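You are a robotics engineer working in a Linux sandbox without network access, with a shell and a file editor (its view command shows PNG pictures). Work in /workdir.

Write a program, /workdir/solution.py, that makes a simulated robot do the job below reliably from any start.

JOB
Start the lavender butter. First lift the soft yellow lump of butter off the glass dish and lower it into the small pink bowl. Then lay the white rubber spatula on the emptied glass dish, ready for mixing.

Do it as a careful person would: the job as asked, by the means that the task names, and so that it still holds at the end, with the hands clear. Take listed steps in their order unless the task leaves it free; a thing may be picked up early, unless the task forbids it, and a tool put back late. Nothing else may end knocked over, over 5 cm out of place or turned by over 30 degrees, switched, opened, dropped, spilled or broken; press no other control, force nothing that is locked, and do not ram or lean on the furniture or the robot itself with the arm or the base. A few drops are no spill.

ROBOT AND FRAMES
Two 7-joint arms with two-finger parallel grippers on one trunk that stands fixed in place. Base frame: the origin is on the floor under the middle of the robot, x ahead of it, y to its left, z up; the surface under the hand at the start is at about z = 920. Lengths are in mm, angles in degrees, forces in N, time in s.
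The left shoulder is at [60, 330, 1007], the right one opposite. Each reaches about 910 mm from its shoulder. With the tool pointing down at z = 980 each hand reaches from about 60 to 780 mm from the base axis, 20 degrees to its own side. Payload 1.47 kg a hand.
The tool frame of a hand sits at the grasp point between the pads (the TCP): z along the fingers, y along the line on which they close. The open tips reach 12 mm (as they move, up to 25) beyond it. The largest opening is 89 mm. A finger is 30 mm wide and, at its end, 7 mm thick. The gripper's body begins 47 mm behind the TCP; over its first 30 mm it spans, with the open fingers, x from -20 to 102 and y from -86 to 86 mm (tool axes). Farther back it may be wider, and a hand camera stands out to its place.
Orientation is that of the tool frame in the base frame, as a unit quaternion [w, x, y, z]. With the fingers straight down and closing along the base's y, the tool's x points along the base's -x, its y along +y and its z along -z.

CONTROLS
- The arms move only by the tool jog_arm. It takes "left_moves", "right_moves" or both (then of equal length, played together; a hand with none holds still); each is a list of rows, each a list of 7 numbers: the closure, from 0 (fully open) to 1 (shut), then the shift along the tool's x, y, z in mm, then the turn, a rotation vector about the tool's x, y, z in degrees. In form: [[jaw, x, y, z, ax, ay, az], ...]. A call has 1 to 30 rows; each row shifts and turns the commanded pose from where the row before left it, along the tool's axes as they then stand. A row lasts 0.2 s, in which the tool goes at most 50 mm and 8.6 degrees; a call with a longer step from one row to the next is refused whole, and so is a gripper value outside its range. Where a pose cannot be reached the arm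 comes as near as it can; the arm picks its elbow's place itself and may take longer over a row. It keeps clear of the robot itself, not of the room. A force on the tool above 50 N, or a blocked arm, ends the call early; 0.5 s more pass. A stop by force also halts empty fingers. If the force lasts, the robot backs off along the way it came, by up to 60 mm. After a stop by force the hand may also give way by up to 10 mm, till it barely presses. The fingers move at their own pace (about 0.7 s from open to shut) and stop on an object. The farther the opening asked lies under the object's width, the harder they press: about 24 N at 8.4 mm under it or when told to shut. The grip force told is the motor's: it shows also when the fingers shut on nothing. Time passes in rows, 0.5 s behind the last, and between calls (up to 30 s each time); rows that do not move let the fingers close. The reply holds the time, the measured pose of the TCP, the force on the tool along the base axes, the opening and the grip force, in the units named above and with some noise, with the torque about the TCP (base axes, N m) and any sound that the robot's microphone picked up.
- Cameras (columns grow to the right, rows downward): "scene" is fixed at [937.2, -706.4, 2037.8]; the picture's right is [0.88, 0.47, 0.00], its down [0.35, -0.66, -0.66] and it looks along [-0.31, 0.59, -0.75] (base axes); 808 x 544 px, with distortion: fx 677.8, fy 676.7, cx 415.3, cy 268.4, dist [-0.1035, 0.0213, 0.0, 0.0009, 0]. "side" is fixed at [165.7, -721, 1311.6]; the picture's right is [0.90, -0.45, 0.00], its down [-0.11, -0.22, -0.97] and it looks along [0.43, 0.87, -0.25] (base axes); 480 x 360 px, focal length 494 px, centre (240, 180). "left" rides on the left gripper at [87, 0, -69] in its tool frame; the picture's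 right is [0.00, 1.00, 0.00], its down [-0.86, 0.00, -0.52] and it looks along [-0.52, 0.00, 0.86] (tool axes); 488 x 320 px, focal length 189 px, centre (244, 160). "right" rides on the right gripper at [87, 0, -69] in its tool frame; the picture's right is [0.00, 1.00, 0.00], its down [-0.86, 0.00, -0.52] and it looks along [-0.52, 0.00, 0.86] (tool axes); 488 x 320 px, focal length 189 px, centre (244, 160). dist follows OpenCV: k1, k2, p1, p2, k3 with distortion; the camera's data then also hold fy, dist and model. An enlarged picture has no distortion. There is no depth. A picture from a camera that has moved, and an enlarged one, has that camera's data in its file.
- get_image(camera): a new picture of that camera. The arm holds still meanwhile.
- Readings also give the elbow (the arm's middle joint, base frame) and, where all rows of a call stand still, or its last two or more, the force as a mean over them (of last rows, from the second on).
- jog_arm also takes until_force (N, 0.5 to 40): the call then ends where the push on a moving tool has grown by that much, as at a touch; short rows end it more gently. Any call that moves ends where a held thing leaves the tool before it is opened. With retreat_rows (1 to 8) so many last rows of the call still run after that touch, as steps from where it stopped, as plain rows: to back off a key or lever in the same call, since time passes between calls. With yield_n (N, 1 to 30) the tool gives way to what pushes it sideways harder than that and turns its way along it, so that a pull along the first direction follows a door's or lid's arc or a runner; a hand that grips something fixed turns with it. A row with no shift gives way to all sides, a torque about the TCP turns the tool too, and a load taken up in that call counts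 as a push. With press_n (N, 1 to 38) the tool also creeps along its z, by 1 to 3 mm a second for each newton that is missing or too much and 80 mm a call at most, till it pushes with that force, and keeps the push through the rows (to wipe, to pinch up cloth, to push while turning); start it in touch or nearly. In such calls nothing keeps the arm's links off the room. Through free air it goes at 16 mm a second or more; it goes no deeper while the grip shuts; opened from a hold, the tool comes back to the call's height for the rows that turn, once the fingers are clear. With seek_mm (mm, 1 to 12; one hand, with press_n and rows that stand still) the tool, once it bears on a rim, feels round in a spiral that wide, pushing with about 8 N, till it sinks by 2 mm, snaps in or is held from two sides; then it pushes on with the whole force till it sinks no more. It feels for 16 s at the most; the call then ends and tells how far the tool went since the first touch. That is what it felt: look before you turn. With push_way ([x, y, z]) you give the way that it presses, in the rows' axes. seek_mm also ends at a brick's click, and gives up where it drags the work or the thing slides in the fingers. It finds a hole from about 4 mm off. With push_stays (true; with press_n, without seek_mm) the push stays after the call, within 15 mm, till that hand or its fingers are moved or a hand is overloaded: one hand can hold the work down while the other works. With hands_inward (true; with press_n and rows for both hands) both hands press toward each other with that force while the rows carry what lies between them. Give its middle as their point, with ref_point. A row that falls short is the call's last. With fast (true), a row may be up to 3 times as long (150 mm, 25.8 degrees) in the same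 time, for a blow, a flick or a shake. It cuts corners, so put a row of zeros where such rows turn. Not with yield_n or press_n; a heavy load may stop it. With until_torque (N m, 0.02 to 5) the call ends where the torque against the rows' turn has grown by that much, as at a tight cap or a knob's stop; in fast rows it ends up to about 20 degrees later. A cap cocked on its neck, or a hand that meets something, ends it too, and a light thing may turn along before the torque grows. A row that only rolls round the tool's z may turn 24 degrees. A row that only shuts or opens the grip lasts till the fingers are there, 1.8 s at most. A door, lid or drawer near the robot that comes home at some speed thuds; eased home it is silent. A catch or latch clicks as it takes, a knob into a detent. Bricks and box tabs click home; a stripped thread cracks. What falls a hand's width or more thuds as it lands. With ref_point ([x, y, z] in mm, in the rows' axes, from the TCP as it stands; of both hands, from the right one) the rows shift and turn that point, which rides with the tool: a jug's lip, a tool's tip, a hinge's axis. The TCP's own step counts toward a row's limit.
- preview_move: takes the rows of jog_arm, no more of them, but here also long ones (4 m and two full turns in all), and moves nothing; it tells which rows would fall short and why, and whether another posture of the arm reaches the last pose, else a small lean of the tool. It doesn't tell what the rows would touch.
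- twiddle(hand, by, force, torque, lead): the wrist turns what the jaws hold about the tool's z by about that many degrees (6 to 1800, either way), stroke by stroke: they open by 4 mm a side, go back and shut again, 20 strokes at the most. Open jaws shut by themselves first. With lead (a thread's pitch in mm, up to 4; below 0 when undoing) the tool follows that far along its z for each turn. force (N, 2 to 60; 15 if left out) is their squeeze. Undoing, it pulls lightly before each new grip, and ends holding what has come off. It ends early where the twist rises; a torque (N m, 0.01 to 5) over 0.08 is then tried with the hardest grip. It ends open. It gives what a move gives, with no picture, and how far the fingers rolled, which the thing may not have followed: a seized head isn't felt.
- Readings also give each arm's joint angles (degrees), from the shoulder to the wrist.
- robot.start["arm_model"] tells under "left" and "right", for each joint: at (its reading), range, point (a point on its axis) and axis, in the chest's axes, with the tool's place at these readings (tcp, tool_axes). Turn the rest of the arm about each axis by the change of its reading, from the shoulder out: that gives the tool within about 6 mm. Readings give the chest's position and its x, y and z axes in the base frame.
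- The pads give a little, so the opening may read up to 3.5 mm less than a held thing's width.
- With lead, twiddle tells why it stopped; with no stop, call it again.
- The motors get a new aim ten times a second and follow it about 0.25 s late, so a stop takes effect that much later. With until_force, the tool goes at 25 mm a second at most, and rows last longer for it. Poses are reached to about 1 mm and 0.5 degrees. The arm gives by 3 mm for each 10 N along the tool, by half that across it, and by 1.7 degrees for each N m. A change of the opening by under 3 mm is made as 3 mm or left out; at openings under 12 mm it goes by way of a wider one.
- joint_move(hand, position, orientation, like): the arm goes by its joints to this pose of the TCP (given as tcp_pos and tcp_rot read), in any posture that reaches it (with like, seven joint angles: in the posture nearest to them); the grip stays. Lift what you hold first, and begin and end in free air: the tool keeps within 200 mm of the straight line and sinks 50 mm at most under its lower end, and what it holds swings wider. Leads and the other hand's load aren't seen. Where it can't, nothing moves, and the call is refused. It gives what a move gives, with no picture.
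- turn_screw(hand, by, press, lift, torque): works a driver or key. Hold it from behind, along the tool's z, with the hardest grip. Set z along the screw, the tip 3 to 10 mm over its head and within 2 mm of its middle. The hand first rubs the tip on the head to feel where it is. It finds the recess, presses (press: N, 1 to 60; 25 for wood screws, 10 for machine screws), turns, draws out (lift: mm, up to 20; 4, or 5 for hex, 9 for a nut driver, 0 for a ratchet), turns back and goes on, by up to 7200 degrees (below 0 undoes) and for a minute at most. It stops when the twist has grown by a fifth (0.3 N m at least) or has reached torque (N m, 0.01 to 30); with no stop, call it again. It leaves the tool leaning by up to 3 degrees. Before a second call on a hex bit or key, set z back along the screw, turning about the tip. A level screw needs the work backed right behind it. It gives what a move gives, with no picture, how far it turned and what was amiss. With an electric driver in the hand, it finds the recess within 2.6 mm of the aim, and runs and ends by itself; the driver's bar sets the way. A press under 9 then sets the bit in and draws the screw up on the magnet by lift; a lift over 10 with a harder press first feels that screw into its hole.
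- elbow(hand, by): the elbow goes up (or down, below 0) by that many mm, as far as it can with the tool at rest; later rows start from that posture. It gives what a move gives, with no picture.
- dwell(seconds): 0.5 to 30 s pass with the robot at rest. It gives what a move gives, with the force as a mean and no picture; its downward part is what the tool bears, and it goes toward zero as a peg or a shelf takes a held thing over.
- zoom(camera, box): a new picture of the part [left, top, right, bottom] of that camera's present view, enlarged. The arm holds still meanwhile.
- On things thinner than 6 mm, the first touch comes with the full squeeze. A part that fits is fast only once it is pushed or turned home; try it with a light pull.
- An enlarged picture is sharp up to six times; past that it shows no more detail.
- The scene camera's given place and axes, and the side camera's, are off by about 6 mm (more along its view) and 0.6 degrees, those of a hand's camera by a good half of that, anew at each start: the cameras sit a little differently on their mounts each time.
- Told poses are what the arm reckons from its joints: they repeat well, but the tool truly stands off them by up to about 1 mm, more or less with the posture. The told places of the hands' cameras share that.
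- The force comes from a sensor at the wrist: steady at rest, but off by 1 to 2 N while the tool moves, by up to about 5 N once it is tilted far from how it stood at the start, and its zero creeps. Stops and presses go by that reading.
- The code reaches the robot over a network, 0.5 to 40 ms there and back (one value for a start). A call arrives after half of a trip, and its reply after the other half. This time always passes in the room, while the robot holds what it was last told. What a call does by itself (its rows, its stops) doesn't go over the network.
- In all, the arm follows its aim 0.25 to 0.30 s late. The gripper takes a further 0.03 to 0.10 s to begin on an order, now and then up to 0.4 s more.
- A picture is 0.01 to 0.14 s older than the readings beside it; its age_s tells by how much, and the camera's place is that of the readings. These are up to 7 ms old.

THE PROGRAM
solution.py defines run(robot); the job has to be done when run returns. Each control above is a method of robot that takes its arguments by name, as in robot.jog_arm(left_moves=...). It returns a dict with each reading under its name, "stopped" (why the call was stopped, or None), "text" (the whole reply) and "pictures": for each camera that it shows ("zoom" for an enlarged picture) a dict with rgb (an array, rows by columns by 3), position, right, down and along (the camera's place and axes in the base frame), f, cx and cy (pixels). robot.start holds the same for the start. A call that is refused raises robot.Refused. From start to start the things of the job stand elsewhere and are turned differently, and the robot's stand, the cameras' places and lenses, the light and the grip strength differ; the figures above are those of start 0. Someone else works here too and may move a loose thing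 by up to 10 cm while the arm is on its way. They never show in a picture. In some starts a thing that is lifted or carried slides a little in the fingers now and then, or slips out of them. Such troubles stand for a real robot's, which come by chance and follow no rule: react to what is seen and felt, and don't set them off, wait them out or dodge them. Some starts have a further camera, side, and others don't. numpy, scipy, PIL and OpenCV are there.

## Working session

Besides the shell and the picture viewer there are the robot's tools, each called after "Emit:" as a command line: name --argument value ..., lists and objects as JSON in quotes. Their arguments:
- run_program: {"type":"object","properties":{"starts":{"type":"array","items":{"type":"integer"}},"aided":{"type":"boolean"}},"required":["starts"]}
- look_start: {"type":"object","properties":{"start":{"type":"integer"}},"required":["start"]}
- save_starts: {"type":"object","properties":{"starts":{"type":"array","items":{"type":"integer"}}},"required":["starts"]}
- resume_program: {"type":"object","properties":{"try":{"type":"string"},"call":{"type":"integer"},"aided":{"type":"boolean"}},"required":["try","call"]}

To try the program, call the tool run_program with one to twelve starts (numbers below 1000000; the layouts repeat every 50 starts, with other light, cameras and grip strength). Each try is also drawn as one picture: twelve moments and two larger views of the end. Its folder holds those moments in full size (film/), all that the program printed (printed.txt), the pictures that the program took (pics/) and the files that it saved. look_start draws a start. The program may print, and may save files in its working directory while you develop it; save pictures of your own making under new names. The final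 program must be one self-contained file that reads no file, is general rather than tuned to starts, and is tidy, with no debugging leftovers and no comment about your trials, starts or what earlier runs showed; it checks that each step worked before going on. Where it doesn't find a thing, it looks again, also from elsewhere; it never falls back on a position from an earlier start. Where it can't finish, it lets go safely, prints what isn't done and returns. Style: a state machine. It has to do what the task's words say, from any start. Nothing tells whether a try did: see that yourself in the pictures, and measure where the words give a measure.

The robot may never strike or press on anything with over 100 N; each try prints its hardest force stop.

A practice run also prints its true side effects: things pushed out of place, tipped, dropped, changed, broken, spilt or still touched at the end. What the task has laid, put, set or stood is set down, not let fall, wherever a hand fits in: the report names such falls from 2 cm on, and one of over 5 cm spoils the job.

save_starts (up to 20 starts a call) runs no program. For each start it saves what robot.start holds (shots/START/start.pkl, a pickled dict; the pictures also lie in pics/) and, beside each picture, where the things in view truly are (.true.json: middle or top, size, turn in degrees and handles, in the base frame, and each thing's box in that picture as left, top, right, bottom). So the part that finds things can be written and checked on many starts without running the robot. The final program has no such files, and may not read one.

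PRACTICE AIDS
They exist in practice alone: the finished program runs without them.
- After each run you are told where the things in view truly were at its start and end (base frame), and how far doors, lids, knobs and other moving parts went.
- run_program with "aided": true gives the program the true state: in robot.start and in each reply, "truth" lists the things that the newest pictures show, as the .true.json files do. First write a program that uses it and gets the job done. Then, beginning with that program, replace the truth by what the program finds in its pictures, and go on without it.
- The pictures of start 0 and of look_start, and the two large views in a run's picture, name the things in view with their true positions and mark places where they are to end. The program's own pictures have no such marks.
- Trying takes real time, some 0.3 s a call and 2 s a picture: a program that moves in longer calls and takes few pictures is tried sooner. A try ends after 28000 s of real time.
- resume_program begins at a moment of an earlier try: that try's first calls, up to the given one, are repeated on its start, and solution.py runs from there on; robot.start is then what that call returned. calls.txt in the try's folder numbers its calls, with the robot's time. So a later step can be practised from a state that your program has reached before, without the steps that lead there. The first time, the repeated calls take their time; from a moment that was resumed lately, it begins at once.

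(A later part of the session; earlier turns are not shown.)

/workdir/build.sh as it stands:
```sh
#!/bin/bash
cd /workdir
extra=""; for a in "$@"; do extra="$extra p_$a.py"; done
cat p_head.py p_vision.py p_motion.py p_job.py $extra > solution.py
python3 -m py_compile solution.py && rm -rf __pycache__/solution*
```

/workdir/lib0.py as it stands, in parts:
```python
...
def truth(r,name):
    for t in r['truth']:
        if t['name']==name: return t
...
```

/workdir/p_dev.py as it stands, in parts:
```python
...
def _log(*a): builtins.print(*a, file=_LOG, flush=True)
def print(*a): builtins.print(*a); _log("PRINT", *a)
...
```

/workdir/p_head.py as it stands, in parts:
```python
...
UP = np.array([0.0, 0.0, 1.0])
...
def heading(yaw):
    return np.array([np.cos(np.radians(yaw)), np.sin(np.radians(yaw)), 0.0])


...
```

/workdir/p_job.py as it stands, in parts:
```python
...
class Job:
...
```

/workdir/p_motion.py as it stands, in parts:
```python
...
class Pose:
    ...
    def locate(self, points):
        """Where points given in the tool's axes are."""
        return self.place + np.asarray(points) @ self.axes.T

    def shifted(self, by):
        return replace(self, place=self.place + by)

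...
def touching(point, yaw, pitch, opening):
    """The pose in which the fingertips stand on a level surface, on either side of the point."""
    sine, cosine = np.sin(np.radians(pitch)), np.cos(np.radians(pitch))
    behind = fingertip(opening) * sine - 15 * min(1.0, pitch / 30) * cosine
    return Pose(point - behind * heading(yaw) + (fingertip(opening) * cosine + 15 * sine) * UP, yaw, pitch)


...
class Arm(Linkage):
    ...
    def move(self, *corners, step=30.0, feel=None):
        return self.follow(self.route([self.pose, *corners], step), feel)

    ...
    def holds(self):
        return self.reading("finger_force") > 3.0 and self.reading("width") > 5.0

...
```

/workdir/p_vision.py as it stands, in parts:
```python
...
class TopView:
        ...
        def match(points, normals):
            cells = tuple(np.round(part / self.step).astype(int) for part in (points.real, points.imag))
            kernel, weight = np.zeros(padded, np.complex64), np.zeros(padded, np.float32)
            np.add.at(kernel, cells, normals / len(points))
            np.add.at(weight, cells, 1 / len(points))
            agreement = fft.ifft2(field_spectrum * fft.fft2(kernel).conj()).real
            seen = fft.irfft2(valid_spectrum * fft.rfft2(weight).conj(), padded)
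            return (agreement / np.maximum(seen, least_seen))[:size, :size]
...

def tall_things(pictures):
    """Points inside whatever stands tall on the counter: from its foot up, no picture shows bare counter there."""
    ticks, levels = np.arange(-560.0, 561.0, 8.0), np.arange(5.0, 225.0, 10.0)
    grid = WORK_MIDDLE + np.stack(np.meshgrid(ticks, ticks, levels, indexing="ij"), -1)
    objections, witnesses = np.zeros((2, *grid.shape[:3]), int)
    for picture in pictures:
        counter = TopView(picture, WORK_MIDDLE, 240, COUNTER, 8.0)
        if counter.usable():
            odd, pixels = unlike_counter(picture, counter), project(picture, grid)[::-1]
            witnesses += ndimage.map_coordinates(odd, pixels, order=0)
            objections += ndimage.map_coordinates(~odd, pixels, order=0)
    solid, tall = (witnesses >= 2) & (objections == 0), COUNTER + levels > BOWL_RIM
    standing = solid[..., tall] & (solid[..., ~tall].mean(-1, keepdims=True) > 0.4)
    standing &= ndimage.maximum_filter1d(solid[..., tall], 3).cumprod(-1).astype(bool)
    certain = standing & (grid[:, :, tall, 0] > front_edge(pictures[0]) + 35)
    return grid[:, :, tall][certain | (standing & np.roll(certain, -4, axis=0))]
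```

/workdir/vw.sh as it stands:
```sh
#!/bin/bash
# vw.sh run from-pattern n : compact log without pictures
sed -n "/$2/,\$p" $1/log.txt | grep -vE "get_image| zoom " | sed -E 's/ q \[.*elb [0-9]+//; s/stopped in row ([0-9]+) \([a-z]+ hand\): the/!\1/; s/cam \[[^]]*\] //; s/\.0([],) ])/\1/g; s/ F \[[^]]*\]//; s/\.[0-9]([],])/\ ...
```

```bash
cd /workdir && cat > g1.py <<'E'
import glob,re,ast,numpy as np
for f in sorted(glob.glob('runs/0*/log.txt')):
    if int(f[5:8])<9: continue
    L=open(f).read().split('\n'); last=None; dropped=False; felt=None
    for i,l in enumerate(L):
        m=re.match(r'\s+TRUE rubber spatula (\[.*?\]) (\S+) (\S+) (\[.*\])',l)
        if m: last=(np.array(ast.literal_eval(m[1])),float(m[2]),m[3],m[4])
        if 'DROP spatula' in l: dropped=True
        m=re.match(r'\d+ t\S+ jog (.) n\d+ f ask0 (\[.*?\]) (\[.*?\]) w (\S+) (\S+)',l)
        if m and float(m[4])>3 and ' n1 ' in l and last is not None and ' ask0 ' not in next((x for x in L[i-1::-1] if ' jog ' in x),''):
            p=np.array(ast.literal_eval(m[2])); e=ast.literal_eval(m[3])
            tilts=[]; forces=[]; now=last
            for k,x in enumerate(L[i+1:]):
                t=re.match(r'\s+TRUE rubber spatula (\[.*?\]) (\S+) (\S+) (\[.*\])',x)
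                if t:
                    if not forces: now=(np.array(ast.literal_eval(t[1])),float(t[2]),t[3],t[4])
                    else: tilts.append(t[3])
                j=re.match(r'\d+ t\S+ jog . n\d+ f\S* ask(\d+) .* w (\S+) (\S+)',x)
                if j:
                    if j[1]!='0' or float(j[2])<3: 
                        if float(j[2])<3: forces.append('LOST')
                        break
                    forces.append(j[3])
                if 'DROP' in x: forces.append('DROP'); break
            y=np.radians(now[1]); way=np.array([np.cos(y),np.sin(y),0])
            pit=np.radians(e[1]); hd=np.array([np.cos(np.radians(e[0])),np.sin(np.radians(e[0])),0])
            tip=p+hd*(25*np.sin(pit)-15*min(1,e[1]/30)*np.cos(pit)); low=p[2]-25*np.cos(pit)-15*np.sin(pit)
            tl=[float(t) for t in tilts if t!='None']
            flag='  <<<<' if tl and (max(tl)>float(now[2] if now[2]!='None' else 0)+6) or 'LOST' in forces else ''
            if flag or dropped:
                print(f[5:-8],'D' if dropped else ' ','pit',round(e[1]),'along',round((tip-now[0])@way),'z',now[0][2],'tilt',now[2],'low',round(low,1),'w',m[4],m[5],forces[:4],tilts[:5],flag)
            else: print('ok', round(e[1]), round((tip-now[0])@way), round(low,1), m[4])
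E
python3 g1.py > g1.txt; grep -c ^ok g1.txt; grep -v ^ok g1.txt; grep ^ok g1.txt | awk '{printf "%s/%s/%s/%s ", $2,$3,$4,$5}' | fold -w 200
```

```text
82
013_start25   pit 35 along 18 z 928.0 tilt 1 low 925.1 w 9.9 28.3 ['28.3', '28.0', '28.0', '27.7'] ['1', '2', '2', '3']   <<<<
014_start50 D pit 0 along 13 z 927.0 tilt 2 low 921.1 w 10.8 28.2 ['28.6', '27.9', '28.3', '27.6'] ['3', '3', '3', '3', '3'] 
014_start55 D pit 0 along 11 z 928.0 tilt 1 low 924.7 w 10.9 27.2 ['27.1', '27.0', '26.7', '26.7'] ['1', '1', '1', '1', '1'] 
014_start59 D pit 40 along 10 z 928.0 tilt 1 low 924.6 w 10.6 22.2 ['21.4', '21.9', '21.9', '22.3'] ['1', '1', '1', '1', '1'] 
015_start29 D pit 0 along 15 z 928.0 tilt 1 low 923.6 w 10.9 27.3 ['27.5', '27.3', '28.0', '28.1'] ['2', '2', '2', '2', '2'] 
015_start50 D pit 0 along -13 z 954.0 tilt 0 low 933.9 w 11.2 27.6 ['28.3', '27.6', '27.8', '27.5'] ['0', '0', '0', '0', '0'] 
015_start57 D pit 0 along 10 z 928.0 tilt 2 low 925.4 w 10.8 27.5 ['27.6', '27.7', '27.4', '27.7'] ['2', '1', '1', '1'] 
015_start66 D pit 35 along 8 z 928.0 tilt 1 low 924.7 w 10.5 20.9 ['20.8', 'LOST'] ['1']   <<<<
015_start66 D pit 15 along 11 z 928.0 tilt 1 low 925.6 w 10.8 20.3 ['20.8', '20.7', '20.8', '20.8'] ['1', '4', '3', '3', '0'] 
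016_start50 D pit 0 along 13 z 949.0 tilt 13 low 924.6 w 9.9 27.8 ['28.0', '27.7', '28.4', '27.8'] ['13', '13', '13', '13', '13'] 
016_start52 D pit 0 along -48 z 948.0 tilt 14 low 925.1 w 12.7 27.9 ['27.5', '27.6', '28.2'] ['4', '2'] 
016_start52 D pit 0 along -43 z 935.0 tilt 53 low 925.4 w 5.1 26.6 ['26.5', '26.3', '26.3', '26.9'] ['90', '90', '90']   <<<<
016_start53 D pit 55 along 10 z 949.0 tilt 13 low 935.3 w 10.4 27.9 ['27.5', '27.8', '27.5', '28.1'] ['13', '13', '13', '13', '11'] 
016_start58 D pit 0 along 13 z 924.0 tilt 1 low 940.2 w 17.6 22.7 ['LOST'] []   <<<<
016_start68 D pit 25 along 15 z 953.0 tilt 0 low 952.0 w 10.5 24.1 ['24.2', '23.8', '23.6', 'LOST'] ['0', '0', '0']   <<<<
016_start68 D pit 0 along 2 z 947.0 tilt 166 low 921.0 w 10.8 23.6 ['23.5', '24.0', '24.4', '23.9'] ['168', '175', '175', '176', '177']   <<<<
016_start70 D pit 0 along 16 z 942.0 tilt 8 low 925.5 w 10.4 26.8 ['26.8', '27.0', '26.5', '26.9'] ['8', '8', '8', '8', '7'] 
018_start52 D pit 0 along -48 z 947.0 tilt 13 low 924.8 w 12.7 27.7 ['28.0', '28.3', '28.1', '27.7'] ['13', '13', '13', '13', '12'] 
018_start53 D pit 10 along -18 z 927.0 tilt 4 low 925.4 w 11.6 28.3 ['27.9', '28.0', '28.0', '28.3'] ['3', '3', '3', '3', '3'] 
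018_start58 D pit 0 along 8 z 951.0 tilt 14 low 951.2 w 11.1 22.8 ['22.9', '22.9', '22.9', '23.0'] ['34', '16', '6']   <<<<
018_start66   pit 20 along 9 z 928.0 tilt 1 low 925.0 w 10.5 21.2 ['2.3', 'LOST'] ['18']   <<<<
018_start66 D pit 0 along 6 z 924.0 tilt 1 low 943.1 w 15.7 20.6 ['20.9', 'LOST'] ['1']   <<<<
018_start66 D pit 20 along 6 z 924.0 tilt 3 low 925.3 w 9.4 20.9 ['20.9', '20.7', '21.2', '20.6'] ['3', '2', '3', '2', '2'] 
018_start68 D pit 15 along -86 z 926.0 tilt 3 low 925.0 w 13.6 23.6 ['23.6', '23.7', '24.2', '24.0'] ['5', '9', '9', '9', '9'] 
018_start71   pit 5 along 14 z 928.0 tilt 1 low 925.8 w 10.5 28.0 ['27.6', 'DROP'] ['17']   <<<<
018_start71 D pit 5 along 10 z 926.0 tilt 15 low 925.7 w 10.8 27.4 ['27.7', '27.7', '28.2', '28.4'] ['17', '17', '17', '17', '16'] 
020_start117 D pit 10 along 8 z 947.0 tilt 12 low 921.5 w 10.4 26.7 ['26.9', '27.0', '26.6', '26.7'] ['13', '14', '14', '14', '14'] 
020_start129 D pit 0 along -89 z 926.0 tilt 5 low 924.9 w 14.0 27.8 ['28.0', '27.8', '28.0', '27.4'] ['5', '5', '5', '4'] 
020_start153   pit 40 along 7 z 928.0 tilt 3 low 925.3 w 10.5 27.6 ['17.2', 'DROP'] ['20']   <<<<
020_start153 D pit 0 along 7 z 926.0 tilt 2 low 921.7 w 10.7 28.3 ['27.9', '27.7', '28.0', '27.9'] ['2', '3', '3', '3', '3'] 
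020_start158 D pit 30 along -17 z 926.0 tilt 2 low 934.9 w 18.9 21.5 ['21.5', '22.1', '22.2', '21.7'] ['3'] 
020_start158 D pit 5 along -79 z 926.0 tilt 3 low 926.1 w 13.4 21.9 ['22.6', '21.7', '21.6', '21.6'] ['3', '3', '3', '3', '3'] 
020_start166 D pit 0 along 10 z 955.0 tilt 17 low 951.8 w 11.2 27.6 ['28.0', '28.1', '27.9', '27.7'] ['17', '17', '16', '11', '4'] 
020_start173 D pit 0 along 15 z 948.0 tilt 14 low 951.4 w 10.1 27.9 ['28.4', '28.0', '27.7', '27.6'] ['14', '14', '14', '8']   <<<<
021_start110 D pit 0 along 7 z 954.0 tilt 4 low 951.3 w 10.7 22.1 ['21.7', '22.2', '22.0', '21.7'] ['4', '4', '4', '4', '2'] 
021_start121   pit 0 along 13 z 928.0 tilt 1 low 924.4 w 10.9 28.1 ['24.5', 'DROP'] ['41']   <<<<
021_start167 D pit 0 along 18 z 948.0 tilt 13 low 921.1 w 9.9 28.0 ['27.8', '27.5', '28.0', '27.8'] ['13', '12', '12', '13', '13'] 
021_start203 D pit 0 along 12 z 952.0 tilt 15 low 951.6 w 10.8 27.9 ['28.1', '27.8', '27.9', '28.3'] ['15', '15', '15', '8', '3'] 
021_start208 D pit 0 along 8 z 950.0 tilt 14 low 925.5 w 10.8 27.9 ['27.8', '28.3', '28.1', '28.2'] ['15', '14', '14', '14', '13'] 
021_start216 D pit 0 along 15 z 945.0 tilt 11 low 924.9 w 10.4 28.1 ['27.7', '28.0', '28.0', '28.2'] ['11', '11', '11', '10'] 
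022_start171 D pit 0 along 0 z 927.0 tilt 2 low 925.2 w 11.2 28.0 ['27.8', '27.4', '28.5', '28.0'] ['33', '17', '16', '6']   <<<<
022_start203 D pit 15 along -46 z 946.0 tilt 11 low 925.3 w 12.7 27.8 ['28.4', '27.8', '27.6', '28.3'] ['11', '11', '11', '11', '11'] 
022_start208 D pit 0 along 8 z 953.0 tilt 15 low 951.5 w 10.8 28.5 ['27.8', '28.4', '28.2', '27.7'] ['15', '15', '10', '7', '6'] 
022_start218   pit 40 along -8 z 928.0 tilt 4 low 926.5 w 11.2 27.4 ['28.1', 'DROP'] ['23']   <<<<
022_start218 D pit 31 along 15 z 940.0 tilt 8 low 925.5 w 10.1 28.0 ['27.6', '27.5', '27.8', '27.8'] ['8', '8', '8', '8', '7'] 
022_start221 D pit 0 along -53 z 926.0 tilt 5 low 925.2 w 12.8 28.2 ['28.1', '27.6', '28.1', '27.9'] ['4', '4', '4', '4', '4'] 
25/9/926.7/10.5 35/12/924.4/10.3 30/13/926.7/10.0 55/18/924.7/10.1 25/8/925.4/10.5 25/11/924.8/10.5 30/16/925.4/9.9 35/13/925.6/10.4 0/12/925.0/10.9 10/9/924.4/10.6 25/11/924.8/10.5 40/16/924.6/10.0 4
5/16/926.3/10.6 35/12/924.6/10.2 40/16/928.3/10.1 20/11/926.2/10.4 50/18/924.8/10.1 25/10/925.3/10.4 5/9/925.7/10.8 15/15/925.1/10.5 5/11/924.9/10.8 30/13/925.1/10.2 5/14/925.5/10.8 40/16/928.3/10.1 5
/7/926.7/10.9 50/18/924.0/9.9 45/7/924.7/10.4 15/12/925.3/10.5 0/16/924.1/10.4 30/18/924.6/9.9 0/10/925.2/10.9 50/15/924.6/10.6 0/14/924.0/10.4 55/20/925.0/9.9 25/14/925.4/10.4 0/9/925.5/10.8 35/15/92
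5.8/10.8 45/17/923.7/10.5 50/14/924.6/9.9 24/14/925.3/10.4 30/13/924.7/10.4 20/14/925.1/10.5 30/10/925.2/10.5 5/19/925.8/10.4 30/6/924.2/10.9 30/19/926.4/10.0 40/19/927.0/10.1 15/15/925.5/10.5 50/12/9
22.7/10.4 25/14/925.4/10.4 30/14/925.1/10.4 40/14/925.5/10.5 5/13/924.3/10.8 30/11/925.7/10.5 30/12/925.8/10.5 0/7/924.5/10.6 0/13/925.0/10.8 45/18/924.2/10.0 25/17/925.7/10.0 10/12/924.6/10.5 20/13/9
27.2/10.4 10/10/924.4/10.4 0/10/924.9/10.8 30/6/926.3/10.8 55/16/924.4/9.9 45/8/924.6/10.5 30/8/925.1/10.4 45/18/926.1/10.0 0/13/925.1/10.8 5/16/925.0/10.9 35/18/924.6/10.1 30/11/925.2/10.4 10/16/924.
8/10.5 56/15/926.9/10.4 30/14/924.3/10.5 35/17/924.6/10.1 16/16/925.0/10.4 30/18/925.0/10.1 30/13/924.7/10.5 5/10/925.1/10.8 35/16/925.3/10.4 5/13/924.9/10.4 
```

```bash
cd /workdir && cat > p_tilt.py <<'E'

# ---- development only: pictures of the held spatula, level and tilted
import pickle
_rng = np.random.default_rng()
Job.butter_offset = lambda self: 0.0
_pinch = Job.pinch_handle
class _Done(BaseException): pass
def _tilt_pinch(self, plan):
    arm = _pinch(self, plan)
    pose = arm.pose
    way = heading(pose.yaw) * np.sign(np.cos(np.radians(pose.yaw - self.seen["spatula"].yaw)))
    middle = (-touching(np.zeros(3), pose.yaw, pose.pitch, 10.0).place - plan.along * way) @ pose.axes
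    data = {"middle": pose.locate(middle), "way": way, "pitch": pose.pitch, "along": plan.along, "seen": vars(self.seen["spatula"]), "pics": [], "tilts": []}
    def snap():
        data["pics"].append(self.robot.get_image(camera=arm.side)["pictures"][arm.side]); data["tilts"].append(self.robot.truth.get("rubber spatula", {}).get("tilt"))
    snap()
    arm.move(pose.shifted(72 * UP), step=12.0); snap()
    arm.move(pose.shifted(72 * UP + (500 - pose.place[0], -pose.place[1] * 0.5, 0))); snap()
    arm.move(pose.shifted(72 * UP)); arm.move(pose.shifted(1 * UP), step=8.0)
    d = _rng.uniform(12, 30) * (1 if pose.pitch < 15 else -1 if pose.pitch > 35 else _rng.choice([-1, 1]))
    grip = pose.locate([0, 0, 23]) if pose.pitch < 5 else touching(np.zeros(3), pose.yaw, pose.pitch, 10.0).place * -1 + pose.place + 3 * UP
    local = (grip - pose.place) @ pose.axes
    turned = replace(pose, pitch=pose.pitch + d)
    turned = turned.shifted(grip - turned.locate(local) + 7 * UP)
    try:
        arm.move(turned, step=3.0); arm.move(turned.shifted(65 * UP), pose.shifted(72 * UP), step=12.0)
        if arm.holds(): snap()
    except Setback as e: _log("setback", e)
    data["d"] = d
    pickle.dump(data, open("tilt.pkl", "wb"))
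    raise _Done
Job.pinch_handle = _tilt_pinch
_run = run
def run(robot):
    try: _run(robot)
    except _Done: pass
E
./build.sh dev tilt
```

```text
(no output)
```

Emit:
run_program --starts '[250,251,252,253,254,255,256,257,258,259,260,261]' --aided true

```text
start 250: the program ran to its end; ended at 52 s after 26 calls; force stops 0; side effects: spatula is still touched; picture: runs/023_start250/film.png
truly, at the start (base frame, mm): butter lump middle [486.0, -76.0, 938.0]; pink bowl top [519.0, 145.0, 927.0], turned 172.0 degrees; rubber spatula middle [835.0, 11.0, 928.0], turned 1.0 degrees; glass dish middle [485.0, -74.0, 935.0], turned 76.0 degrees; jar cap middle [575.0, -259.0, 1032.0], turned 117.0 degrees; corn cob middle [478.0, 448.0, 1077.0], turned -90.0 degrees; small bowl middle [519.0, 145.0, 957.0], turned 172.0 degrees; lavender sprig middle [473.0, -262.0, 924.0], turned -176.0 degrees; teaspoon middle [375.0, 17.0, 928.0], turned -83.0 degrees; lavender jar middle [575.0, -259.0, 976.0], turned 117.0 degrees; corn cob middle [554.0, 476.0, 1076.0], turned 90.0 degrees; chicken drumstick middle [629.0, 397.0, 1066.0]; dish towel middle [499.0, -354.0, 938.0], its own corners [[574.0, -317.0, 934.0], [573.0, -388.0, 927.0], [592.0, -387.0, 939.0], [604.0, -339.0, 926.0]], 20% lying open; grill plate middle [592.0, 478.0, 1048.0], turned 90.0 degrees
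truly, at the end (base frame, mm): butter lump middle [486.0, -76.0, 938.0]; rubber spatula middle [832.0, 8.0, 993.0], turned 0.0 degrees; glass dish middle [485.0, -74.0, 935.0], turned 76.0 degrees; cutting board middle [766.0, -52.0, 922.0], turned 89.0 degrees; corn cob middle [478.0, 448.0, 1077.0], turned -90.0 degrees; corn cob middle [554.0, 476.0, 1076.0], turned 90.0 degrees; grill plate middle [592.0, 478.0, 1048.0], turned 90.0 degrees; chicken drumstick middle [629.0, 397.0, 1066.0]; small bowl middle [519.0, 145.0, 957.0], turned 172.0 degrees; chicken thigh middle [652.0, 568.0, 1066.0]; jar cap middle [575.0, -259.0, 1032.0], turned 117.0 degrees; lavender jar middle [575.0, -259.0, 976.0], turned 117.0 degrees; electric grill middle [592.0, 478.0, 980.0], turned 90.0 degrees; lavender sprig middle [683.0, -325.0, 924.0], turned -170.0 degrees; chicken drumstick middle [709.0, 502.0, 1066.0]; chicken thigh middle [702.0, 391.0, 1065.0]

start 251: the program ran to its end; ended at 631 s after 229 calls; force stops 0; side effects: none; picture: runs/023_start251/film.png
truly, at the start (base frame, mm): butter lump middle [436.0, -26.0, 938.0]; pink bowl top [452.0, 223.0, 927.0], turned -99.0 degrees; rubber spatula middle [824.0, 145.0, 928.0], turned -90.0 degrees; glass dish middle [435.0, -24.0, 935.0], turned 76.0 degrees; jar cap middle [525.0, -209.0, 1032.0], turned 117.0 degrees; lavender jar middle [525.0, -209.0, 976.0], turned 117.0 degrees; lavender sprig middle [423.0, -212.0, 924.0], turned -176.0 degrees; small bowl middle [452.0, 223.0, 957.0], turned -99.0 degrees; corn cob middle [428.0, 498.0, 1077.0], turned -90.0 degrees; dish towel middle [449.0, -304.0, 938.0], its own corners [[524.0, -267.0, 934.0], [523.0, -338.0, 927.0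], [542.0, -337.0, 939.0], [554.0, -290.0, 926.0]], 20% lying open; teaspoon middle [325.0, 67.0, 928.0], turned -83.0 degrees; corn cob middle [504.0, 526.0, 1076.0], turned 90.0 degrees; chicken drumstick middle [579.0, 446.0, 1066.0]; lavender sprig middle [633.0, -275.0, 924.0], turned -170.0 degrees; large mug middle [626.0, -360.0, 982.0], turned -54.0 degrees; grill plate middle [542.0, 528.0, 1048.0], turned 90.0 degrees
truly, at the end (base frame, mm): butter lump middle [436.0, -26.0, 938.0]; pink bowl top [452.0, 223.0, 927.0], turned -99.0 degrees; rubber spatula middle [824.0, 145.0, 928.0], turned -90.0 degrees; glass dish middle [435.0, -24.0, 935.0], turned 76.0 degrees; corn cob middle [428.0, 498.0, 1077.0], turned -90.0 degrees; corn cob middle [504.0, 526.0, 1076.0], turned 90.0 degrees; grill plate middle [542.0, 528.0, 1048.0], turned 90.0 degrees; chicken drumstick middle [579.0, 446.0, 1066.0]; chicken thigh middle [603.0, 618.0, 1066.0]; chicken thigh middle [652.0, 441.0, 1065.0]; electric grill middle [542.0, 528.0, 980.0], turned 90.0 degrees; chicken drumstick middle [659.0, 552.0, 1066.0]; dish towel middle [449.0, -304.0, 938.0], its own corners [[524.0, -267.0, 934.0], [523.0, -338.0, 927.0], [542.0, -337.0, 939.0], [554.0, -290.0, 926.0]], 20% lying open; jar cap middle [525.0, -209.0, 1032.0], turned 117.0 degrees; large mug middle [626.0, -360.0, 982.0], turned -54.0 degrees; small bowl middle [452.0, 223.0, 957.0], turned -99.0 degrees
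TAKE_SPATULA: the spatula is no longer where it was
TAKE_SPATULA: the spatula is no longer where it was
TAKE_SPATULA: the spatula is no longer where it was
TAKE_SPATULA: the spatula is no longer where it was
TAKE_SPATULA: the spatula is no longer where it was
TAKE_SPATULA: the spatula is no longer where it was
TAKE_SPATULA: the spatula is no longer where it was
TAKE_SPATULA: the spatula is no longer where it was
TAKE_SPATULA: the spatula is no longer where it was
TAKE_SPATULA: the spatula is no longer where it was
TAKE_SPATULA: the spatula is no longer where it was
TAKE_SPATULA: the spatula is no longer where it was
TAKE_SPATULA: the spatula is no longer where it was
TAKE_SPATULA: the spatula is no longer where it was
TAKE_SPATULA: the spatula is no longer where it was
Not done: the spatula is not on the dish.

start 252: the program ran to its end; ended at 48 s after 24 calls; force stops 0; side effects: none; picture: runs/023_start252/film.png
truly, at the start (base frame, mm): butter lump middle [486.0, -76.0, 938.0]; pink bowl top [518.0, 165.0, 927.0], turned -68.0 degrees; rubber spatula middle [784.0, 125.0, 928.0], turned -146.0 degrees; glass dish middle [485.0, -74.0, 935.0], turned 76.0 degrees; teaspoon middle [375.0, 17.0, 928.0], turned -83.0 degrees; jar cap middle [575.0, -259.0, 1032.0], turned 117.0 degrees; lavender sprig middle [473.0, -262.0, 924.0], turned -176.0 degrees; small bowl middle [518.0, 165.0, 957.0], turned -68.0 degrees; lavender jar middle [575.0, -259.0, 976.0], turned 117.0 degrees; corn cob middle [478.0, 448.0, 1077.0], turned -90.0 degrees
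truly, at the end (base frame, mm): butter lump middle [486.0, -76.0, 938.0]; pink bowl top [518.0, 165.0, 927.0], turned -68.0 degrees; rubber spatula middle [787.0, 127.0, 928.0], turned -145.0 degrees; glass dish middle [485.0, -74.0, 935.0], turned 76.0 degrees; cutting board middle [766.0, -52.0, 922.0], turned 89.0 degrees; small bowl middle [518.0, 165.0, 957.0], turned -68.0 degrees; chicken thigh middle [702.0, 391.0, 1065.0]; chicken drumstick middle [629.0, 397.0, 1066.0]; jar cap middle [575.0, -259.0, 1032.0], turned 117.0 degrees; dish towel middle [499.0, -354.0, 938.0], its own corners [[574.0, -317.0, 934.0], [573.0, -388.0, 927.0], [592.0, -387.0, 939.0], [604.0, -339.0, 926.0]], 20% lying open; chicken drumstick middle [709.0, 502.0, 1066.0]; electric grill middle [592.0, 478.0, 980.0], turned 90.0 degrees; grill plate middle [592.0, 478.0, 1048.0], turned 90.0 degrees; teaspoon middle [375.0, 17.0, 928.0], turned -83.0 degrees; corn cob middle [554.0, 476.0, 1076.0], turned 90.0 degrees; lavender sprig middle [473.0, -262.0, 924.0], turned -176.0 degrees

start 253: the program ran to its end; ended at 51 s after 27 calls; force stops 0; side effects: spatula is still touched; picture: runs/023_start253/film.png
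truly, at the start (base frame, mm): butter lump middle [536.0, -26.0, 938.0]; pink bowl top [514.0, 244.0, 927.0], turned -12.0 degrees; rubber spatula middle [798.0, 1.0, 928.0], turned 143.0 degrees; glass dish middle [535.0, -24.0, 935.0], turned 76.0 degrees; jar cap middle [625.0, -209.0, 1032.0], turned 117.0 degrees; lavender sprig middle [523.0, -212.0, 924.0], turned -176.0 degrees; lavender jar middle [625.0, -209.0, 976.0], turned 117.0 degrees; teaspoon middle [425.0, 67.0, 928.0], turned -83.0 degrees; dish towel middle [549.0, -304.0, 938.0], its own corners [[624.0, -267.0, 934.0], [623.0, -338.0, 927.0], [642.0, -337.0, 939.0], [654.0, -289.0, 926.0]], 20% lying open; small bowl middle [514.0, 244.0, 957.0], turned -12.0 degrees
truly, at the end (base frame, mm): butter lump middle [536.0, -26.0, 938.0]; pink bowl top [514.0, 244.0, 927.0], turned -12.0 degrees; rubber spatula middle [789.0, 1.0, 997.0], turned 142.0 degrees; glass dish middle [535.0, -24.0, 935.0], turned 76.0 degrees; cutting board middle [816.0, -2.0, 922.0], turned 89.0 degrees; jar cap middle [625.0, -209.0, 1032.0], turned 117.0 degrees; lavender jar middle [625.0, -209.0, 976.0], turned 117.0 degrees; lavender sprig middle [733.0, -275.0, 924.0], turned -170.0 degrees; small bowl middle [514.0, 244.0, 957.0], turned -12.0 degrees; lavender sprig middle [523.0, -212.0, 924.0], turned -176.0 degrees; large mug middle [726.0, -360.0, 982.0], turned -54.0 degrees; teaspoon middle [425.0, 67.0, 928.0], turned -83.0 degrees; dish towel middle [549.0, -304.0, 938.0], its own corners [[624.0, -267.0, 934.0], [623.0, -338.0, 927.0], [642.0, -337.0, 939.0], [654.0, -289.0, 926.0]], 20% lying open; chicken thigh middle [752.0, 441.0, 1065.0]; chicken drumstick middle [679.0, 447.0, 1066.0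]

start 254: the program ran to its end; ended at 131 s after 49 calls; force stops 0; side effects: spatula is still touched; picture: runs/023_start254/film.png
truly, at the start (base frame, mm): butter lump middle [486.0, -76.0, 938.0]; pink bowl top [513.0, 175.0, 927.0], turned -17.0 degrees; rubber spatula middle [827.0, -149.0, 928.0], turned 75.0 degrees; glass dish middle [485.0, -74.0, 935.0], turned 76.0 degrees; teaspoon middle [375.0, 17.0, 928.0], turned -83.0 degrees; small bowl middle [513.0, 175.0, 957.0], turned -17.0 degrees; jar cap middle [575.0, -259.0, 1032.0], turned 117.0 degrees; lavender sprig middle [473.0, -262.0, 924.0], turned -176.0 degrees; corn cob middle [478.0, 448.0, 1077.0], turned -90.0 degrees
truly, at the end (base frame, mm): butter lump middle [486.0, -76.0, 938.0]; rubber spatula middle [764.0, -172.0, 996.0], turned 80.0 degrees; glass dish middle [485.0, -74.0, 935.0], turned 76.0 degrees; cutting board middle [766.0, -52.0, 922.0], turned 89.0 degrees; jar cap middle [575.0, -259.0, 1032.0], turned 117.0 degrees; lavender sprig middle [683.0, -325.0, 924.0], turned -170.0 degrees; lavender jar middle [575.0, -259.0, 976.0], turned 117.0 degrees; corn cob middle [478.0, 448.0, 1077.0], turned -90.0 degrees; large mug middle [676.0, -410.0, 982.0], turned -54.0 degrees; corn cob middle [554.0, 476.0, 1076.0], turned 90.0 degrees; grill plate middle [592.0, 478.0, 1048.0], turned 90.0 degrees; dish towel middle [499.0, -354.0, 938.0], its own corners [[574.0, -317.0, 934.0], [573.0, -388.0, 927.0], [592.0, -387.0, 939.0], [604.0, -339.0, 926.0]], 20% lying open; lavender sprig middle [473.0, -262.0, 924.0], turned -176.0 degrees; chicken drumstick middle [629.0, 397.0, 1066.0]; chicken thigh middle [652.0, 568.0, 1066.0];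 electric grill middle [592.0, 478.0, 980.0], turned 90.0 degrees
TAKE_SPATULA: the fingers closed on no spatula

start 255: the program ran to its end; ended at 76 s after 38 calls; force stops 0; side effects: spatula is still touched; picture: runs/023_start255/film.png
truly, at the start (base frame, mm): butter lump middle [466.0, -10.0, 938.0]; pink bowl top [484.0, 208.0, 927.0], turned 90.0 degrees; rubber spatula middle [648.0, -109.0, 928.0], turned 118.0 degrees; glass dish middle [465.0, -8.0, 935.0], turned 84.0 degrees; jar cap middle [525.0, -209.0, 1032.0], turned 117.0 degrees; teaspoon middle [325.0, 67.0, 928.0], turned -83.0 degrees; lavender sprig middle [423.0, -212.0, 924.0], turned -176.0 degrees; lavender jar middle [525.0, -209.0, 976.0], turned 117.0 degrees; small bowl middle [484.0, 208.0, 957.0], turned 90.0 degrees; dish towel middle [449.0, -304.0, 938.0], its own corners [[524.0, -267.0, 934.0], [523.0, -338.0, 927.0], [542.0, -337.0, 939.0], [554.0, -289.0, 926.0]], 20% lying open; corn cob middle [428.0, 498.0, 1077.0], turned -90.0 degrees
truly, at the end (base frame, mm): butter lump middle [466.0, -10.0, 938.0]; pink bowl top [484.0, 208.0, 927.0], turned 90.0 degrees; rubber spatula middle [686.0, -159.0, 1000.0], turned 117.0 degrees; glass dish middle [465.0, -8.0, 935.0], turned 84.0 degrees; jar cap middle [525.0, -209.0, 1032.0], turned 117.0 degrees; lavender sprig middle [633.0, -275.0, 924.0], turned -170.0 degrees; lavender jar middle [525.0, -209.0, 976.0], turned 117.0 degrees; cutting board middle [716.0, -2.0, 922.0], turned 89.0 degrees; corn cob middle [428.0, 498.0, 1077.0], turned -90.0 degrees; large mug middle [626.0, -360.0, 982.0], turned -54.0 degrees; corn cob middle [504.0, 526.0, 1076.0], turned 90.0 degrees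; dish towel middle [449.0, -304.0, 938.0], its own corners [[524.0, -267.0, 934.0], [523.0, -338.0, 927.0], [542.0, -337.0, 939.0], [554.0, -289.0, 926.0]], 20% lying open; grill plate middle [542.0, 528.0, 1048.0], turned 90.0 degrees; lavender sprig middle [423.0, -212.0, 924.0], turned -176.0 degrees; chicken drumstick middle [579.0, 447.0, 1066.0]; chicken thigh middle [602.0, 618.0, 1066.0]

start 256: the program ran to its end; ended at 50 s after 26 calls; force stops 0; side effects: spatula is still touched; picture: runs/023_start256/film.png
truly, at the start (base frame, mm): butter lump middle [486.0, -76.0, 938.0]; pink bowl top [532.0, 205.0, 927.0], turned -88.0 degrees; rubber spatula middle [741.0, 141.0, 928.0], turned 14.0 degrees; glass dish middle [485.0, -74.0, 935.0], turned 76.0 degrees; teaspoon middle [375.0, 17.0, 928.0], turned -83.0 degrees; corn cob middle [478.0, 448.0, 1077.0], turned -90.0 degrees; jar cap middle [575.0, -259.0, 1032.0], turned 117.0 degrees; lavender sprig middle [473.0, -262.0, 924.0], turned -176.0 degrees; corn cob middle [554.0, 476.0, 1076.0], turned 90.0 degrees; small bowl middle [532.0, 205.0, 957.0], turned -88.0 degrees; chicken drumstick middle [629.0, 396.0, 1066.0]; lavender jar middle [575.0, -259.0, 976.0], turned 117.0 degrees; grill plate middle [592.0, 478.0, 1048.0], turned 90.0 degrees
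truly, at the end (base frame, mm): butter lump middle [486.0, -76.0, 938.0]; rubber spatula middle [717.0, 144.0, 1002.0], turned 14.0 degrees; glass dish middle [485.0, -74.0, 935.0], turned 76.0 degrees; small bowl middle [532.0, 205.0, 957.0], turned -88.0 degrees; cutting board middle [767.0, -52.0, 922.0], turned 89.0 degrees; chicken thigh middle [702.0, 391.0, 1065.0]; chicken drumstick middle [629.0, 396.0, 1066.0]; chicken drumstick middle [709.0, 502.0, 1066.0]; electric grill middle [592.0, 478.0, 980.0], turned 90.0 degrees; grill plate middle [592.0, 478.0, 1048.0], turned 90.0 degrees; corn cob middle [554.0, 476.0, 1076.0], turned 90.0 degrees; jar cap middle [575.0, -259.0, 1032.0], turned 117.0 degrees; dish towel middle [499.0, -354.0, 938.0], its own corners [[574.0, -317.0, 934.0], [573.0, -388.0, 927.0], [592.0, -387.0, 939.0], [604.0, -340.0, 926.0]], 20% lying open; teaspoon middle [375.0, 17.0, 928.0], turned -83.0 degrees; corn cob middle [478.0, 448.0, 1077.0], turned -90.0 degrees; lavender sprig middle [473.0, -262.0, 924.0], turned -176.0 degrees

start 257: the program ran to its end; ended at 93 s after 51 calls; force stops 0; side effects: spatula is still touched; picture: runs/023_start257/film.png
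truly, at the start (base frame, mm): butter lump middle [503.0, -85.0, 938.0]; pink bowl top [534.0, 158.0, 927.0], turned 90.0 degrees; rubber spatula middle [677.0, -100.0, 928.0], turned -63.0 degrees; glass dish middle [504.0, -87.0, 935.0], turned -87.0 degrees; jar cap middle [575.0, -259.0, 1032.0], turned 117.0 degrees; small bowl middle [534.0, 158.0, 957.0], turned 90.0 degrees; teaspoon middle [375.0, 17.0, 928.0], turned -83.0 degrees; lavender sprig middle [473.0, -262.0, 924.0], turned -176.0 degrees; corn cob middle [478.0, 448.0, 1077.0], turned -90.0 degrees; lavender jar middle [575.0, -259.0, 976.0], turned 117.0 degrees; dish towel middle [499.0, -354.0, 938.0], its own corners [[574.0, -317.0, 934.0], [573.0, -388.0, 927.0], [592.0, -387.0, 939.0], [604.0, -339.0, 926.0]], 20% lying open; corn cob middle [554.0, 476.0, 1076.0], turned 90.0 degrees; chicken drumstick middle [629.0, 397.0, 1066.0]; grill plate middle [592.0, 478.0, 1048.0], turned 90.0 degrees
truly, at the end (base frame, mm): butter lump middle [503.0, -85.0, 938.0]; rubber spatula middle [668.0, -95.0, 997.0], turned -63.0 degrees; glass dish middle [504.0, -87.0, 935.0], turned -87.0 degrees; cutting board middle [766.0, -52.0, 922.0], turned 89.0 degrees; jar cap middle [575.0, -259.0, 1032.0], turned 117.0 degrees; lavender jar middle [575.0, -259.0, 976.0], turned 117.0 degrees; corn cob middle [478.0, 448.0, 1077.0], turned -90.0 degrees; lavender sprig middle [683.0, -325.0, 924.0], turned -170.0 degrees; corn cob middle [554.0, 476.0, 1076.0], turned 90.0 degrees; lavender sprig middle [473.0, -262.0, 924.0], turned -176.0 degrees; large mug middle [676.0, -410.0, 982.0], turned -54.0 degrees; small bowl middle [534.0, 158.0, 957.0], turned 90.0 degrees; dish towel middle [499.0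, -354.0, 938.0], its own corners [[574.0, -317.0, 934.0], [573.0, -388.0, 927.0], [592.0, -387.0, 939.0], [604.0, -339.0, 926.0]], 20% lying open; grill plate middle [592.0, 478.0, 1048.0], turned 90.0 degrees; chicken drumstick middle [629.0, 397.0, 1066.0]; teaspoon middle [375.0, 17.0, 928.0], turned -83.0 degrees
TAKE_SPATULA: the right arm was stopped: stopped in row 10 (right hand): the held thing left the tool; the commanded pose is now the measured one

start 258: the program ran to its end; ended at 75 s after 37 calls; force stops 0; side effects: spatula is still touched; picture: runs/023_start258/film.png
truly, at the start (base frame, mm): butter lump middle [515.0, -99.0, 938.0]; pink bowl top [520.0, 154.0, 927.0], turned -167.0 degrees; rubber spatula middle [804.0, 46.0, 928.0], turned 97.0 degrees; glass dish middle [514.0, -97.0, 935.0], turned 90.0 degrees; jar cap middle [575.0, -259.0, 1032.0], turned 117.0 degrees; lavender sprig middle [473.0, -262.0, 924.0], turned -176.0 degrees; lavender jar middle [575.0, -259.0, 976.0], turned 117.0 degrees; teaspoon middle [375.0, 17.0, 928.0], turned -83.0 degrees; dish towel middle [499.0, -354.0, 938.0], its own corners [[574.0, -317.0, 934.0], [573.0, -388.0, 927.0], [592.0, -387.0, 939.0], [604.0, -340.0, 926.0]], 20% lying open; small bowl middle [520.0, 154.0, 957.0], turned -167.0 degrees; corn cob middle [478.0, 448.0, 1077.0], turned -90.0 degrees
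truly, at the end (base frame, mm): butter lump middle [515.0, -99.0, 938.0]; rubber spatula middle [733.0, 31.0, 990.0], turned 130.0 degrees; glass dish middle [514.0, -97.0, 935.0], turned 90.0 degrees; cutting board middle [765.0, -52.0, 922.0], turned 89.0 degrees; small bowl middle [520.0, 154.0, 957.0], turned -167.0 degrees; jar cap middle [575.0, -259.0, 1032.0], turned 117.0 degrees; lavender jar middle [575.0, -259.0, 976.0], turned 117.0 degrees; chicken thigh middle [702.0, 391.0, 1065.0]; chicken drumstick middle [629.0, 396.0, 1066.0]; teaspoon middle [375.0, 17.0, 928.0], turned -83.0 degrees; dish towel middle [499.0, -354.0, 938.0], its own corners [[574.0, -317.0, 934.0], [573.0, -388.0, 927.0], [592.0, -387.0, 939.0], [604.0, -340.0, 926.0]], 20% lying open; lavender sprig middle [683.0, -325.0, 924.0], turned -170.0 degrees; lavender sprig middle [473.0, -262.0, 924.0], turned -176.0 degrees; large mug middle [676.0, -410.0, 982.0], turned -54.0 degrees

start 259: the program ran to its end; ended at 52 s after 27 calls; force stops 0; side effects: spatula is still touched; picture: runs/023_start259/film.png
truly, at the start (base frame, mm): butter lump middle [486.0, -26.0, 938.0]; pink bowl top [494.0, 226.0, 927.0], turned 8.0 degrees; rubber spatula middle [782.0, -104.0, 928.0], turned -55.0 degrees; glass dish middle [485.0, -24.0, 935.0], turned 76.0 degrees; jar cap middle [575.0, -209.0, 1032.0], turned 117.0 degrees; teaspoon middle [375.0, 67.0, 928.0], turned -83.0 degrees; lavender sprig middle [473.0, -212.0, 924.0], turned -176.0 degrees; small bowl middle [494.0, 226.0, 957.0], turned 8.0 degrees; lavender jar middle [575.0, -209.0, 976.0], turned 117.0 degrees; dish towel middle [499.0, -304.0, 938.0], its own corners [[574.0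, -267.0, 934.0], [573.0, -338.0, 927.0], [592.0, -337.0, 939.0], [604.0, -290.0, 926.0]], 20% lying open
truly, at the end (base frame, mm): butter lump middle [486.0, -26.0, 938.0]; pink bowl top [494.0, 226.0, 927.0], turned 8.0 degrees; rubber spatula middle [709.0, -105.0, 998.0], turned -48.0 degrees; glass dish middle [485.0, -24.0, 935.0], turned 76.0 degrees; cutting board middle [766.0, -2.0, 922.0], turned 89.0 degrees; jar cap middle [575.0, -209.0, 1032.0], turned 117.0 degrees; lavender jar middle [575.0, -209.0, 976.0], turned 117.0 degrees; lavender sprig middle [683.0, -275.0, 924.0], turned -170.0 degrees; corn cob middle [478.0, 498.0, 1077.0], turned -90.0 degrees; large mug middle [676.0, -360.0, 982.0], turned -54.0 degrees; corn cob middle [554.0, 526.0, 1076.0], turned 90.0 degrees; lavender sprig middle [473.0, -212.0, 924.0], turned -176.0 degrees; dish towel middle [499.0, -304.0, 938.0], its own corners [[574.0, -267.0, 934.0], [573.0, -338.0, 927.0], [592.0, -337.0, 939.0], [604.0, -290.0, 926.0]], 20% lying open; grill plate middle [592.0, 528.0, 1048.0], turned 90.0 degrees; chicken drumstick middle [629.0, 446.0, 1066.0]; chicken thigh middle [653.0, 618.0, 1066.0]

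start 260: the program ran to its end; ended at 48 s after 25 calls; force stops 0; side effects: spatula is still touched; picture: runs/023_start260/film.png
truly, at the start (base frame, mm): butter lump middle [486.0, -76.0, 938.0]; pink bowl top [525.0, 199.0, 927.0], turned 88.0 degrees; rubber spatula middle [798.0, -33.0, 928.0], turned -170.0 degrees; glass dish middle [485.0, -74.0, 935.0], turned 76.0 degrees; jar cap middle [575.0, -259.0, 1032.0], turned 117.0 degrees; lavender sprig middle [473.0, -262.0, 924.0], turned -176.0 degrees; lavender jar middle [575.0, -259.0, 976.0], turned 117.0 degrees; teaspoon middle [375.0, 17.0, 928.0], turned -83.0 degrees; dish towel middle [499.0, -354.0, 938.0], its own corners [[574.0, -317.0, 934.0], [573.0, -388.0, 927.0], [592.0, -387.0, 939.0], [604.0, -340.0, 926.0]], 20% lying open; small bowl middle [525.0, 199.0, 957.0], turned 88.0 degrees; corn cob middle [478.0, 448.0, 1077.0], turned -90.0 degrees
truly, at the end (base frame, mm): butter lump middle [486.0, -76.0, 938.0]; pink bowl top [525.0, 199.0, 927.0], turned 88.0 degrees; rubber spatula middle [794.0, -38.0, 1004.0], turned -170.0 degrees; glass dish middle [485.0, -74.0, 935.0], turned 76.0 degrees; cutting board middle [766.0, -52.0, 922.0], turned 89.0 degrees; corn cob middle [478.0, 448.0, 1077.0], turned -90.0 degrees; corn cob middle [554.0, 476.0, 1076.0], turned 90.0 degrees; jar cap middle [575.0, -259.0, 1032.0], turned 117.0 degrees; lavender jar middle [575.0, -259.0, 976.0], turned 117.0 degrees; grill plate middle [592.0, 478.0, 1048.0], turned 90.0 degrees; lavender sprig middle [683.0, -325.0, 924.0], turned -170.0 degrees; chicken drumstick middle [629.0, 396.0, 1066.0]; small bowl middle [525.0, 199.0, 957.0], turned 88.0 degrees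; chicken thigh middle [653.0, 568.0, 1066.0]; large mug middle [676.0, -410.0, 982.0], turned -54.0 degrees; electric grill middle [592.0, 478.0, 980.0], turned 90.0 degrees

start 261: the program ran to its end; ended at 72 s after 32 calls; force stops 0; side effects: spatula is still touched; picture: runs/023_start261/film.png
truly, at the start (base frame, mm): butter lump middle [536.0, -76.0, 938.0]; pink bowl top [568.0, 177.0, 927.0], turned 21.0 degrees; rubber spatula middle [785.0, 2.0, 928.0], turned 83.0 degrees; glass dish middle [535.0, -74.0, 935.0], turned 76.0 degrees; teaspoon middle [425.0, 17.0, 928.0], turned -83.0 degrees; jar cap middle [625.0, -259.0, 1032.0], turned 117.0 degrees; lavender sprig middle [523.0, -262.0, 924.0], turned -176.0 degrees; lavender jar middle [625.0, -259.0, 976.0], turned 117.0 degrees; dish towel middle [549.0, -354.0, 938.0], its own corners [[624.0, -317.0, 934.0], [623.0, -388.0, 927.0], [642.0, -387.0, 939.0], [654.0, -340.0, 926.0]], 20% lying open; small bowl middle [568.0, 177.0, 957.0], turned 21.0 degrees; corn cob middle [528.0, 448.0, 1077.0], turned -90.0 degrees
truly, at the end (base frame, mm): butter lump middle [536.0, -76.0, 938.0]; pink bowl top [568.0, 177.0, 927.0], turned 21.0 degrees; rubber spatula middle [765.0, 0.0, 993.0], turned 58.0 degrees; glass dish middle [535.0, -74.0, 935.0], turned 76.0 degrees; cutting board middle [816.0, -52.0, 922.0], turned 89.0 degrees; corn cob middle [528.0, 448.0, 1077.0], turned -90.0 degrees; small bowl middle [568.0, 177.0, 957.0], turned 21.0 degrees; jar cap middle [625.0, -259.0, 1032.0], turned 117.0 degrees; corn cob middle [604.0, 476.0, 1076.0], turned 90.0 degrees; lavender jar middle [625.0, -259.0, 976.0], turned 117.0 degrees; lavender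 sprig middle [733.0, -325.0, 924.0], turned -170.0 degrees; grill plate middle [642.0, 478.0, 1048.0], turned 90.0 degrees; teaspoon middle [425.0, 17.0, 928.0], turned -83.0 degrees; chicken thigh middle [752.0, 391.0, 1065.0]; chicken drumstick middle [679.0, 396.0, 1066.0]; lavender sprig middle [523.0, -262.0, 924.0], turned -176.0 degrees
```

```bash
cd /workdir && ./vw.sh runs/023_start251 "TRUE" 48; ls runs/023_start251/pics | head -40 | tr '\n' ' '; ./vw.sh runs/023_start254 "plan" 70 | grep -E "plan|felt|PRINT|TRUE|find spat"
```

```text
   TRUE butter lump [436, -26, 938] None None 968.0
   TRUE rubber spatula [824, 145, 928] -90 1 [922, 934]
   TRUE glass dish [435, -24, 935] 76 0 [920, 951]
   TRUE jar cap [525, -209, 1032] 117 0 [1018, 1045]
   TRUE small bowl [452, 223, 957] -99 0 [920, 994]
   TRUE dish towel [449, -304, 938] None None 960.0
   TRUE teaspoon [325, 67, 928] -83 1 [919, 936]
1 t0.8 jog l n1 f ask89 [300, 250, 1239] [180, -0, 0] w 88.7 0 
2 t6 joi l n1 f ask89 [370, 470, 1280] [115, -20, -0] w 88.7 0.1 
3 t7 jog r n2 f ask89 [378, -102, 1239] [180, -0, 0] w 88.7 0.2 
4 t12.2 joi r n1 f ask89 [369, -470, 1280] [-115, -20, 0] w 88.7 0.1 
   find dish 400 ([455, -20, 922], 0, 0.86)
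   find bowl 400 ([472, 220, 994], 0, 0.9)
   find butter 140 ([462, -23, 940], 54, 1)
   find spatula 400 ([341, 77, 933], 273, 0.57)
   plan left [340, 92, 951] 93 0 open 50 along -15  cost 3.5 0.1 room 35 31 top 1280 stretch 348 cpu 0.6
8 t31.2 jog l n22 f ask89 [339, 91, 1024] [92, 0, 0] w 88.7 0 
   find spatula 140 None
10 t39 jog l n5 f ask89 [339, 92, 1094] [92, 0, 0] w 88.7 0 
12 t40.6 jog l n5 f ask89 [339, 91, 1025] [92, 0, 0] w 88.7 0.1 
   find spatula 140 None
   find spatula 140 None
   find spatula 140 None
PRINT TAKE_SPATULA: the spatula is no longer where it was
17 t57.7 jog l n1 f ask89 [339, 91, 1025] [92, 0, 0] w 88.7 0 
18 t59.9 jog l n8 f ask89 [340, 91, 1240] [92, -0, 0] w 88.7 0.2 
19 t61.9 joi l n1 f ask89 [370, 470, 1280] [115, -20, -0] w 88.7 0 
   find dish 140 ([453, -21, 922], 0, 0.89)
   find bowl 140 ([474, 218, 994], 0, 0.8)
   find butter 140 ([462, -22, 940], 57, 1)
   find spatula 140 ([341, 78, 933], 273, 0.57)
   plan left [340, 94, 951] 93 0 open 50 along -15  cost 3.5 0.1 room 35 32 top 1280 stretch 348 cpu 0.6
23 t73.4 jog l n22 f ask89 [339, 93, 1025] [92, -0, -0] w 88.7 0 
   find spatula 140 None
25 t80.5 jog l n5 f ask89 [339, 93, 1095] [93, -0, -0] w 88.7 0.1 
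27 t82.1 jog l n5 f ask89 [338, 93, 1025] [92, -0, -0] w 88.7 0.1 
   find spatula 140 None
   find spatula 140 None
   find spatula 140 None
PRINT TAKE_SPATULA: the spatula is no longer where it was
32 t99.7 jog l n1 f ask89 [338, 93, 1025] [93, -0, -0] w 88.7 0.1 
33 t101.8 jog l n8 f ask89 [339, 93, 1240] [93, -0, -0] w 88.7 0.1 
34 t103.4 joi l n1 f ask89 [369, 471, 1280] [115, -20, 0] w 88.7 0 
   find dish 140 ([453, -21, 922], 0, 0.89)
   find bowl 140 ([474, 220, 994], 0, 0.82)
   find butter 140 ([461, -24, 940], 42, 1)
   find spatula 140 ([341, 77, 933], 272, 0.56)
   plan left [341, 92, 951] 92 0 open 50 along -15  cost 3.5 0.1 room 35 31 top 1280 stretch 348 cpu 0.6
000_left.json 000_left.png 000_right.json 000_right.png 000_scene.json 000_scene.png 000_side.json 000_side.png 007_scene.json 007_scene.png 008_left.json 008_left.png 009_right.json 009_right.png 012_left.json 012_left.png 015_left.json 015_left.png 017_right.json 017_right.png 019_zoom.json 019_zoom.png 020_scene.json 020_scene.png 021_zoom.json 021_zoom.png 026_scene.json 026_scene.png 027_left.json 027_left.png 028_right.json 028_right.png 031_left.json 031_left.png 034_left.json 034_left.png 036_right.json 036_right.png 038_zoom.json 038_zoom.png    plan right [836, -147, 949] 63 50 open 56 along 12  cost 5.7 0 room 35 35 top 1280 stretch 625 cpu 0.6
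   find spatula 140 ([823, -145, 929], 76, 0.98)
   plan right [825, -138, 950] 64 45 open 56 along 12  cost 3.3 0 room 35 35 top 1003 stretch 625 cpu 0.3
   find spatula 140 ([823, -145, 929], 76, 0.98)
   plan right [825, -138, 950] 64 45 open 56 along 12  cost 3.3 0 room 35 35 top 1003 stretch 625 cpu 0.3
   TRUE rubber spatula [780, -172, 928] 81 1 [922, 934]
   felt None 6.7 pitch 45
   find spatula 140 None
PRINT TAKE_SPATULA: the fingers closed on no spatula
   find spatula 140 None
   find spatula 140 None
   find spatula 140 ([788, -176, 929], 80, 0.86)
   plan right [790, -170, 951] 80 45 open 50 along 12  cost 4.5 0 room 35 35 top 1280 stretch 634 cpu 0.4
   find spatula 140 ([776, -170, 929], 81, 0.98)
   plan right [778, -161, 951] 81 40 open 50 along 12  cost 2.1 0 room 35 35 top 1008 stretch 630 cpu 0.3
   find spatula 140 ([776, -170, 929], 81, 0.98)
   plan right [778, -161, 951] 81 40 open 50 along 12  cost 2 0 room 35 35 top 1008 stretch 630 cpu 0.3
   felt None -0.1 pitch 40
   find spatula 140 ([776, -168, 929], 81, 0.79)
   TRUE rubber spatula [776, -171, 928] 82 3 [922, 935]
   TRUE rubber spatula [764, -171, 1001] 82 3 [994, 1007]
   TRUE rubber spatula [499, -92, 999] 81 1 [994, 1004]
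   TRUE rubber spatula [764, -170, 1002] 81 1 [996, 1007]
   TRUE rubber spatula [775, -174, 928] 81 1 [922, 934]
   TRUE rubber spatula [746, -176, 937] 80 7 [920, 955]
   TRUE rubber spatula [764, -172, 996] 80 16 [962, 1030]
```

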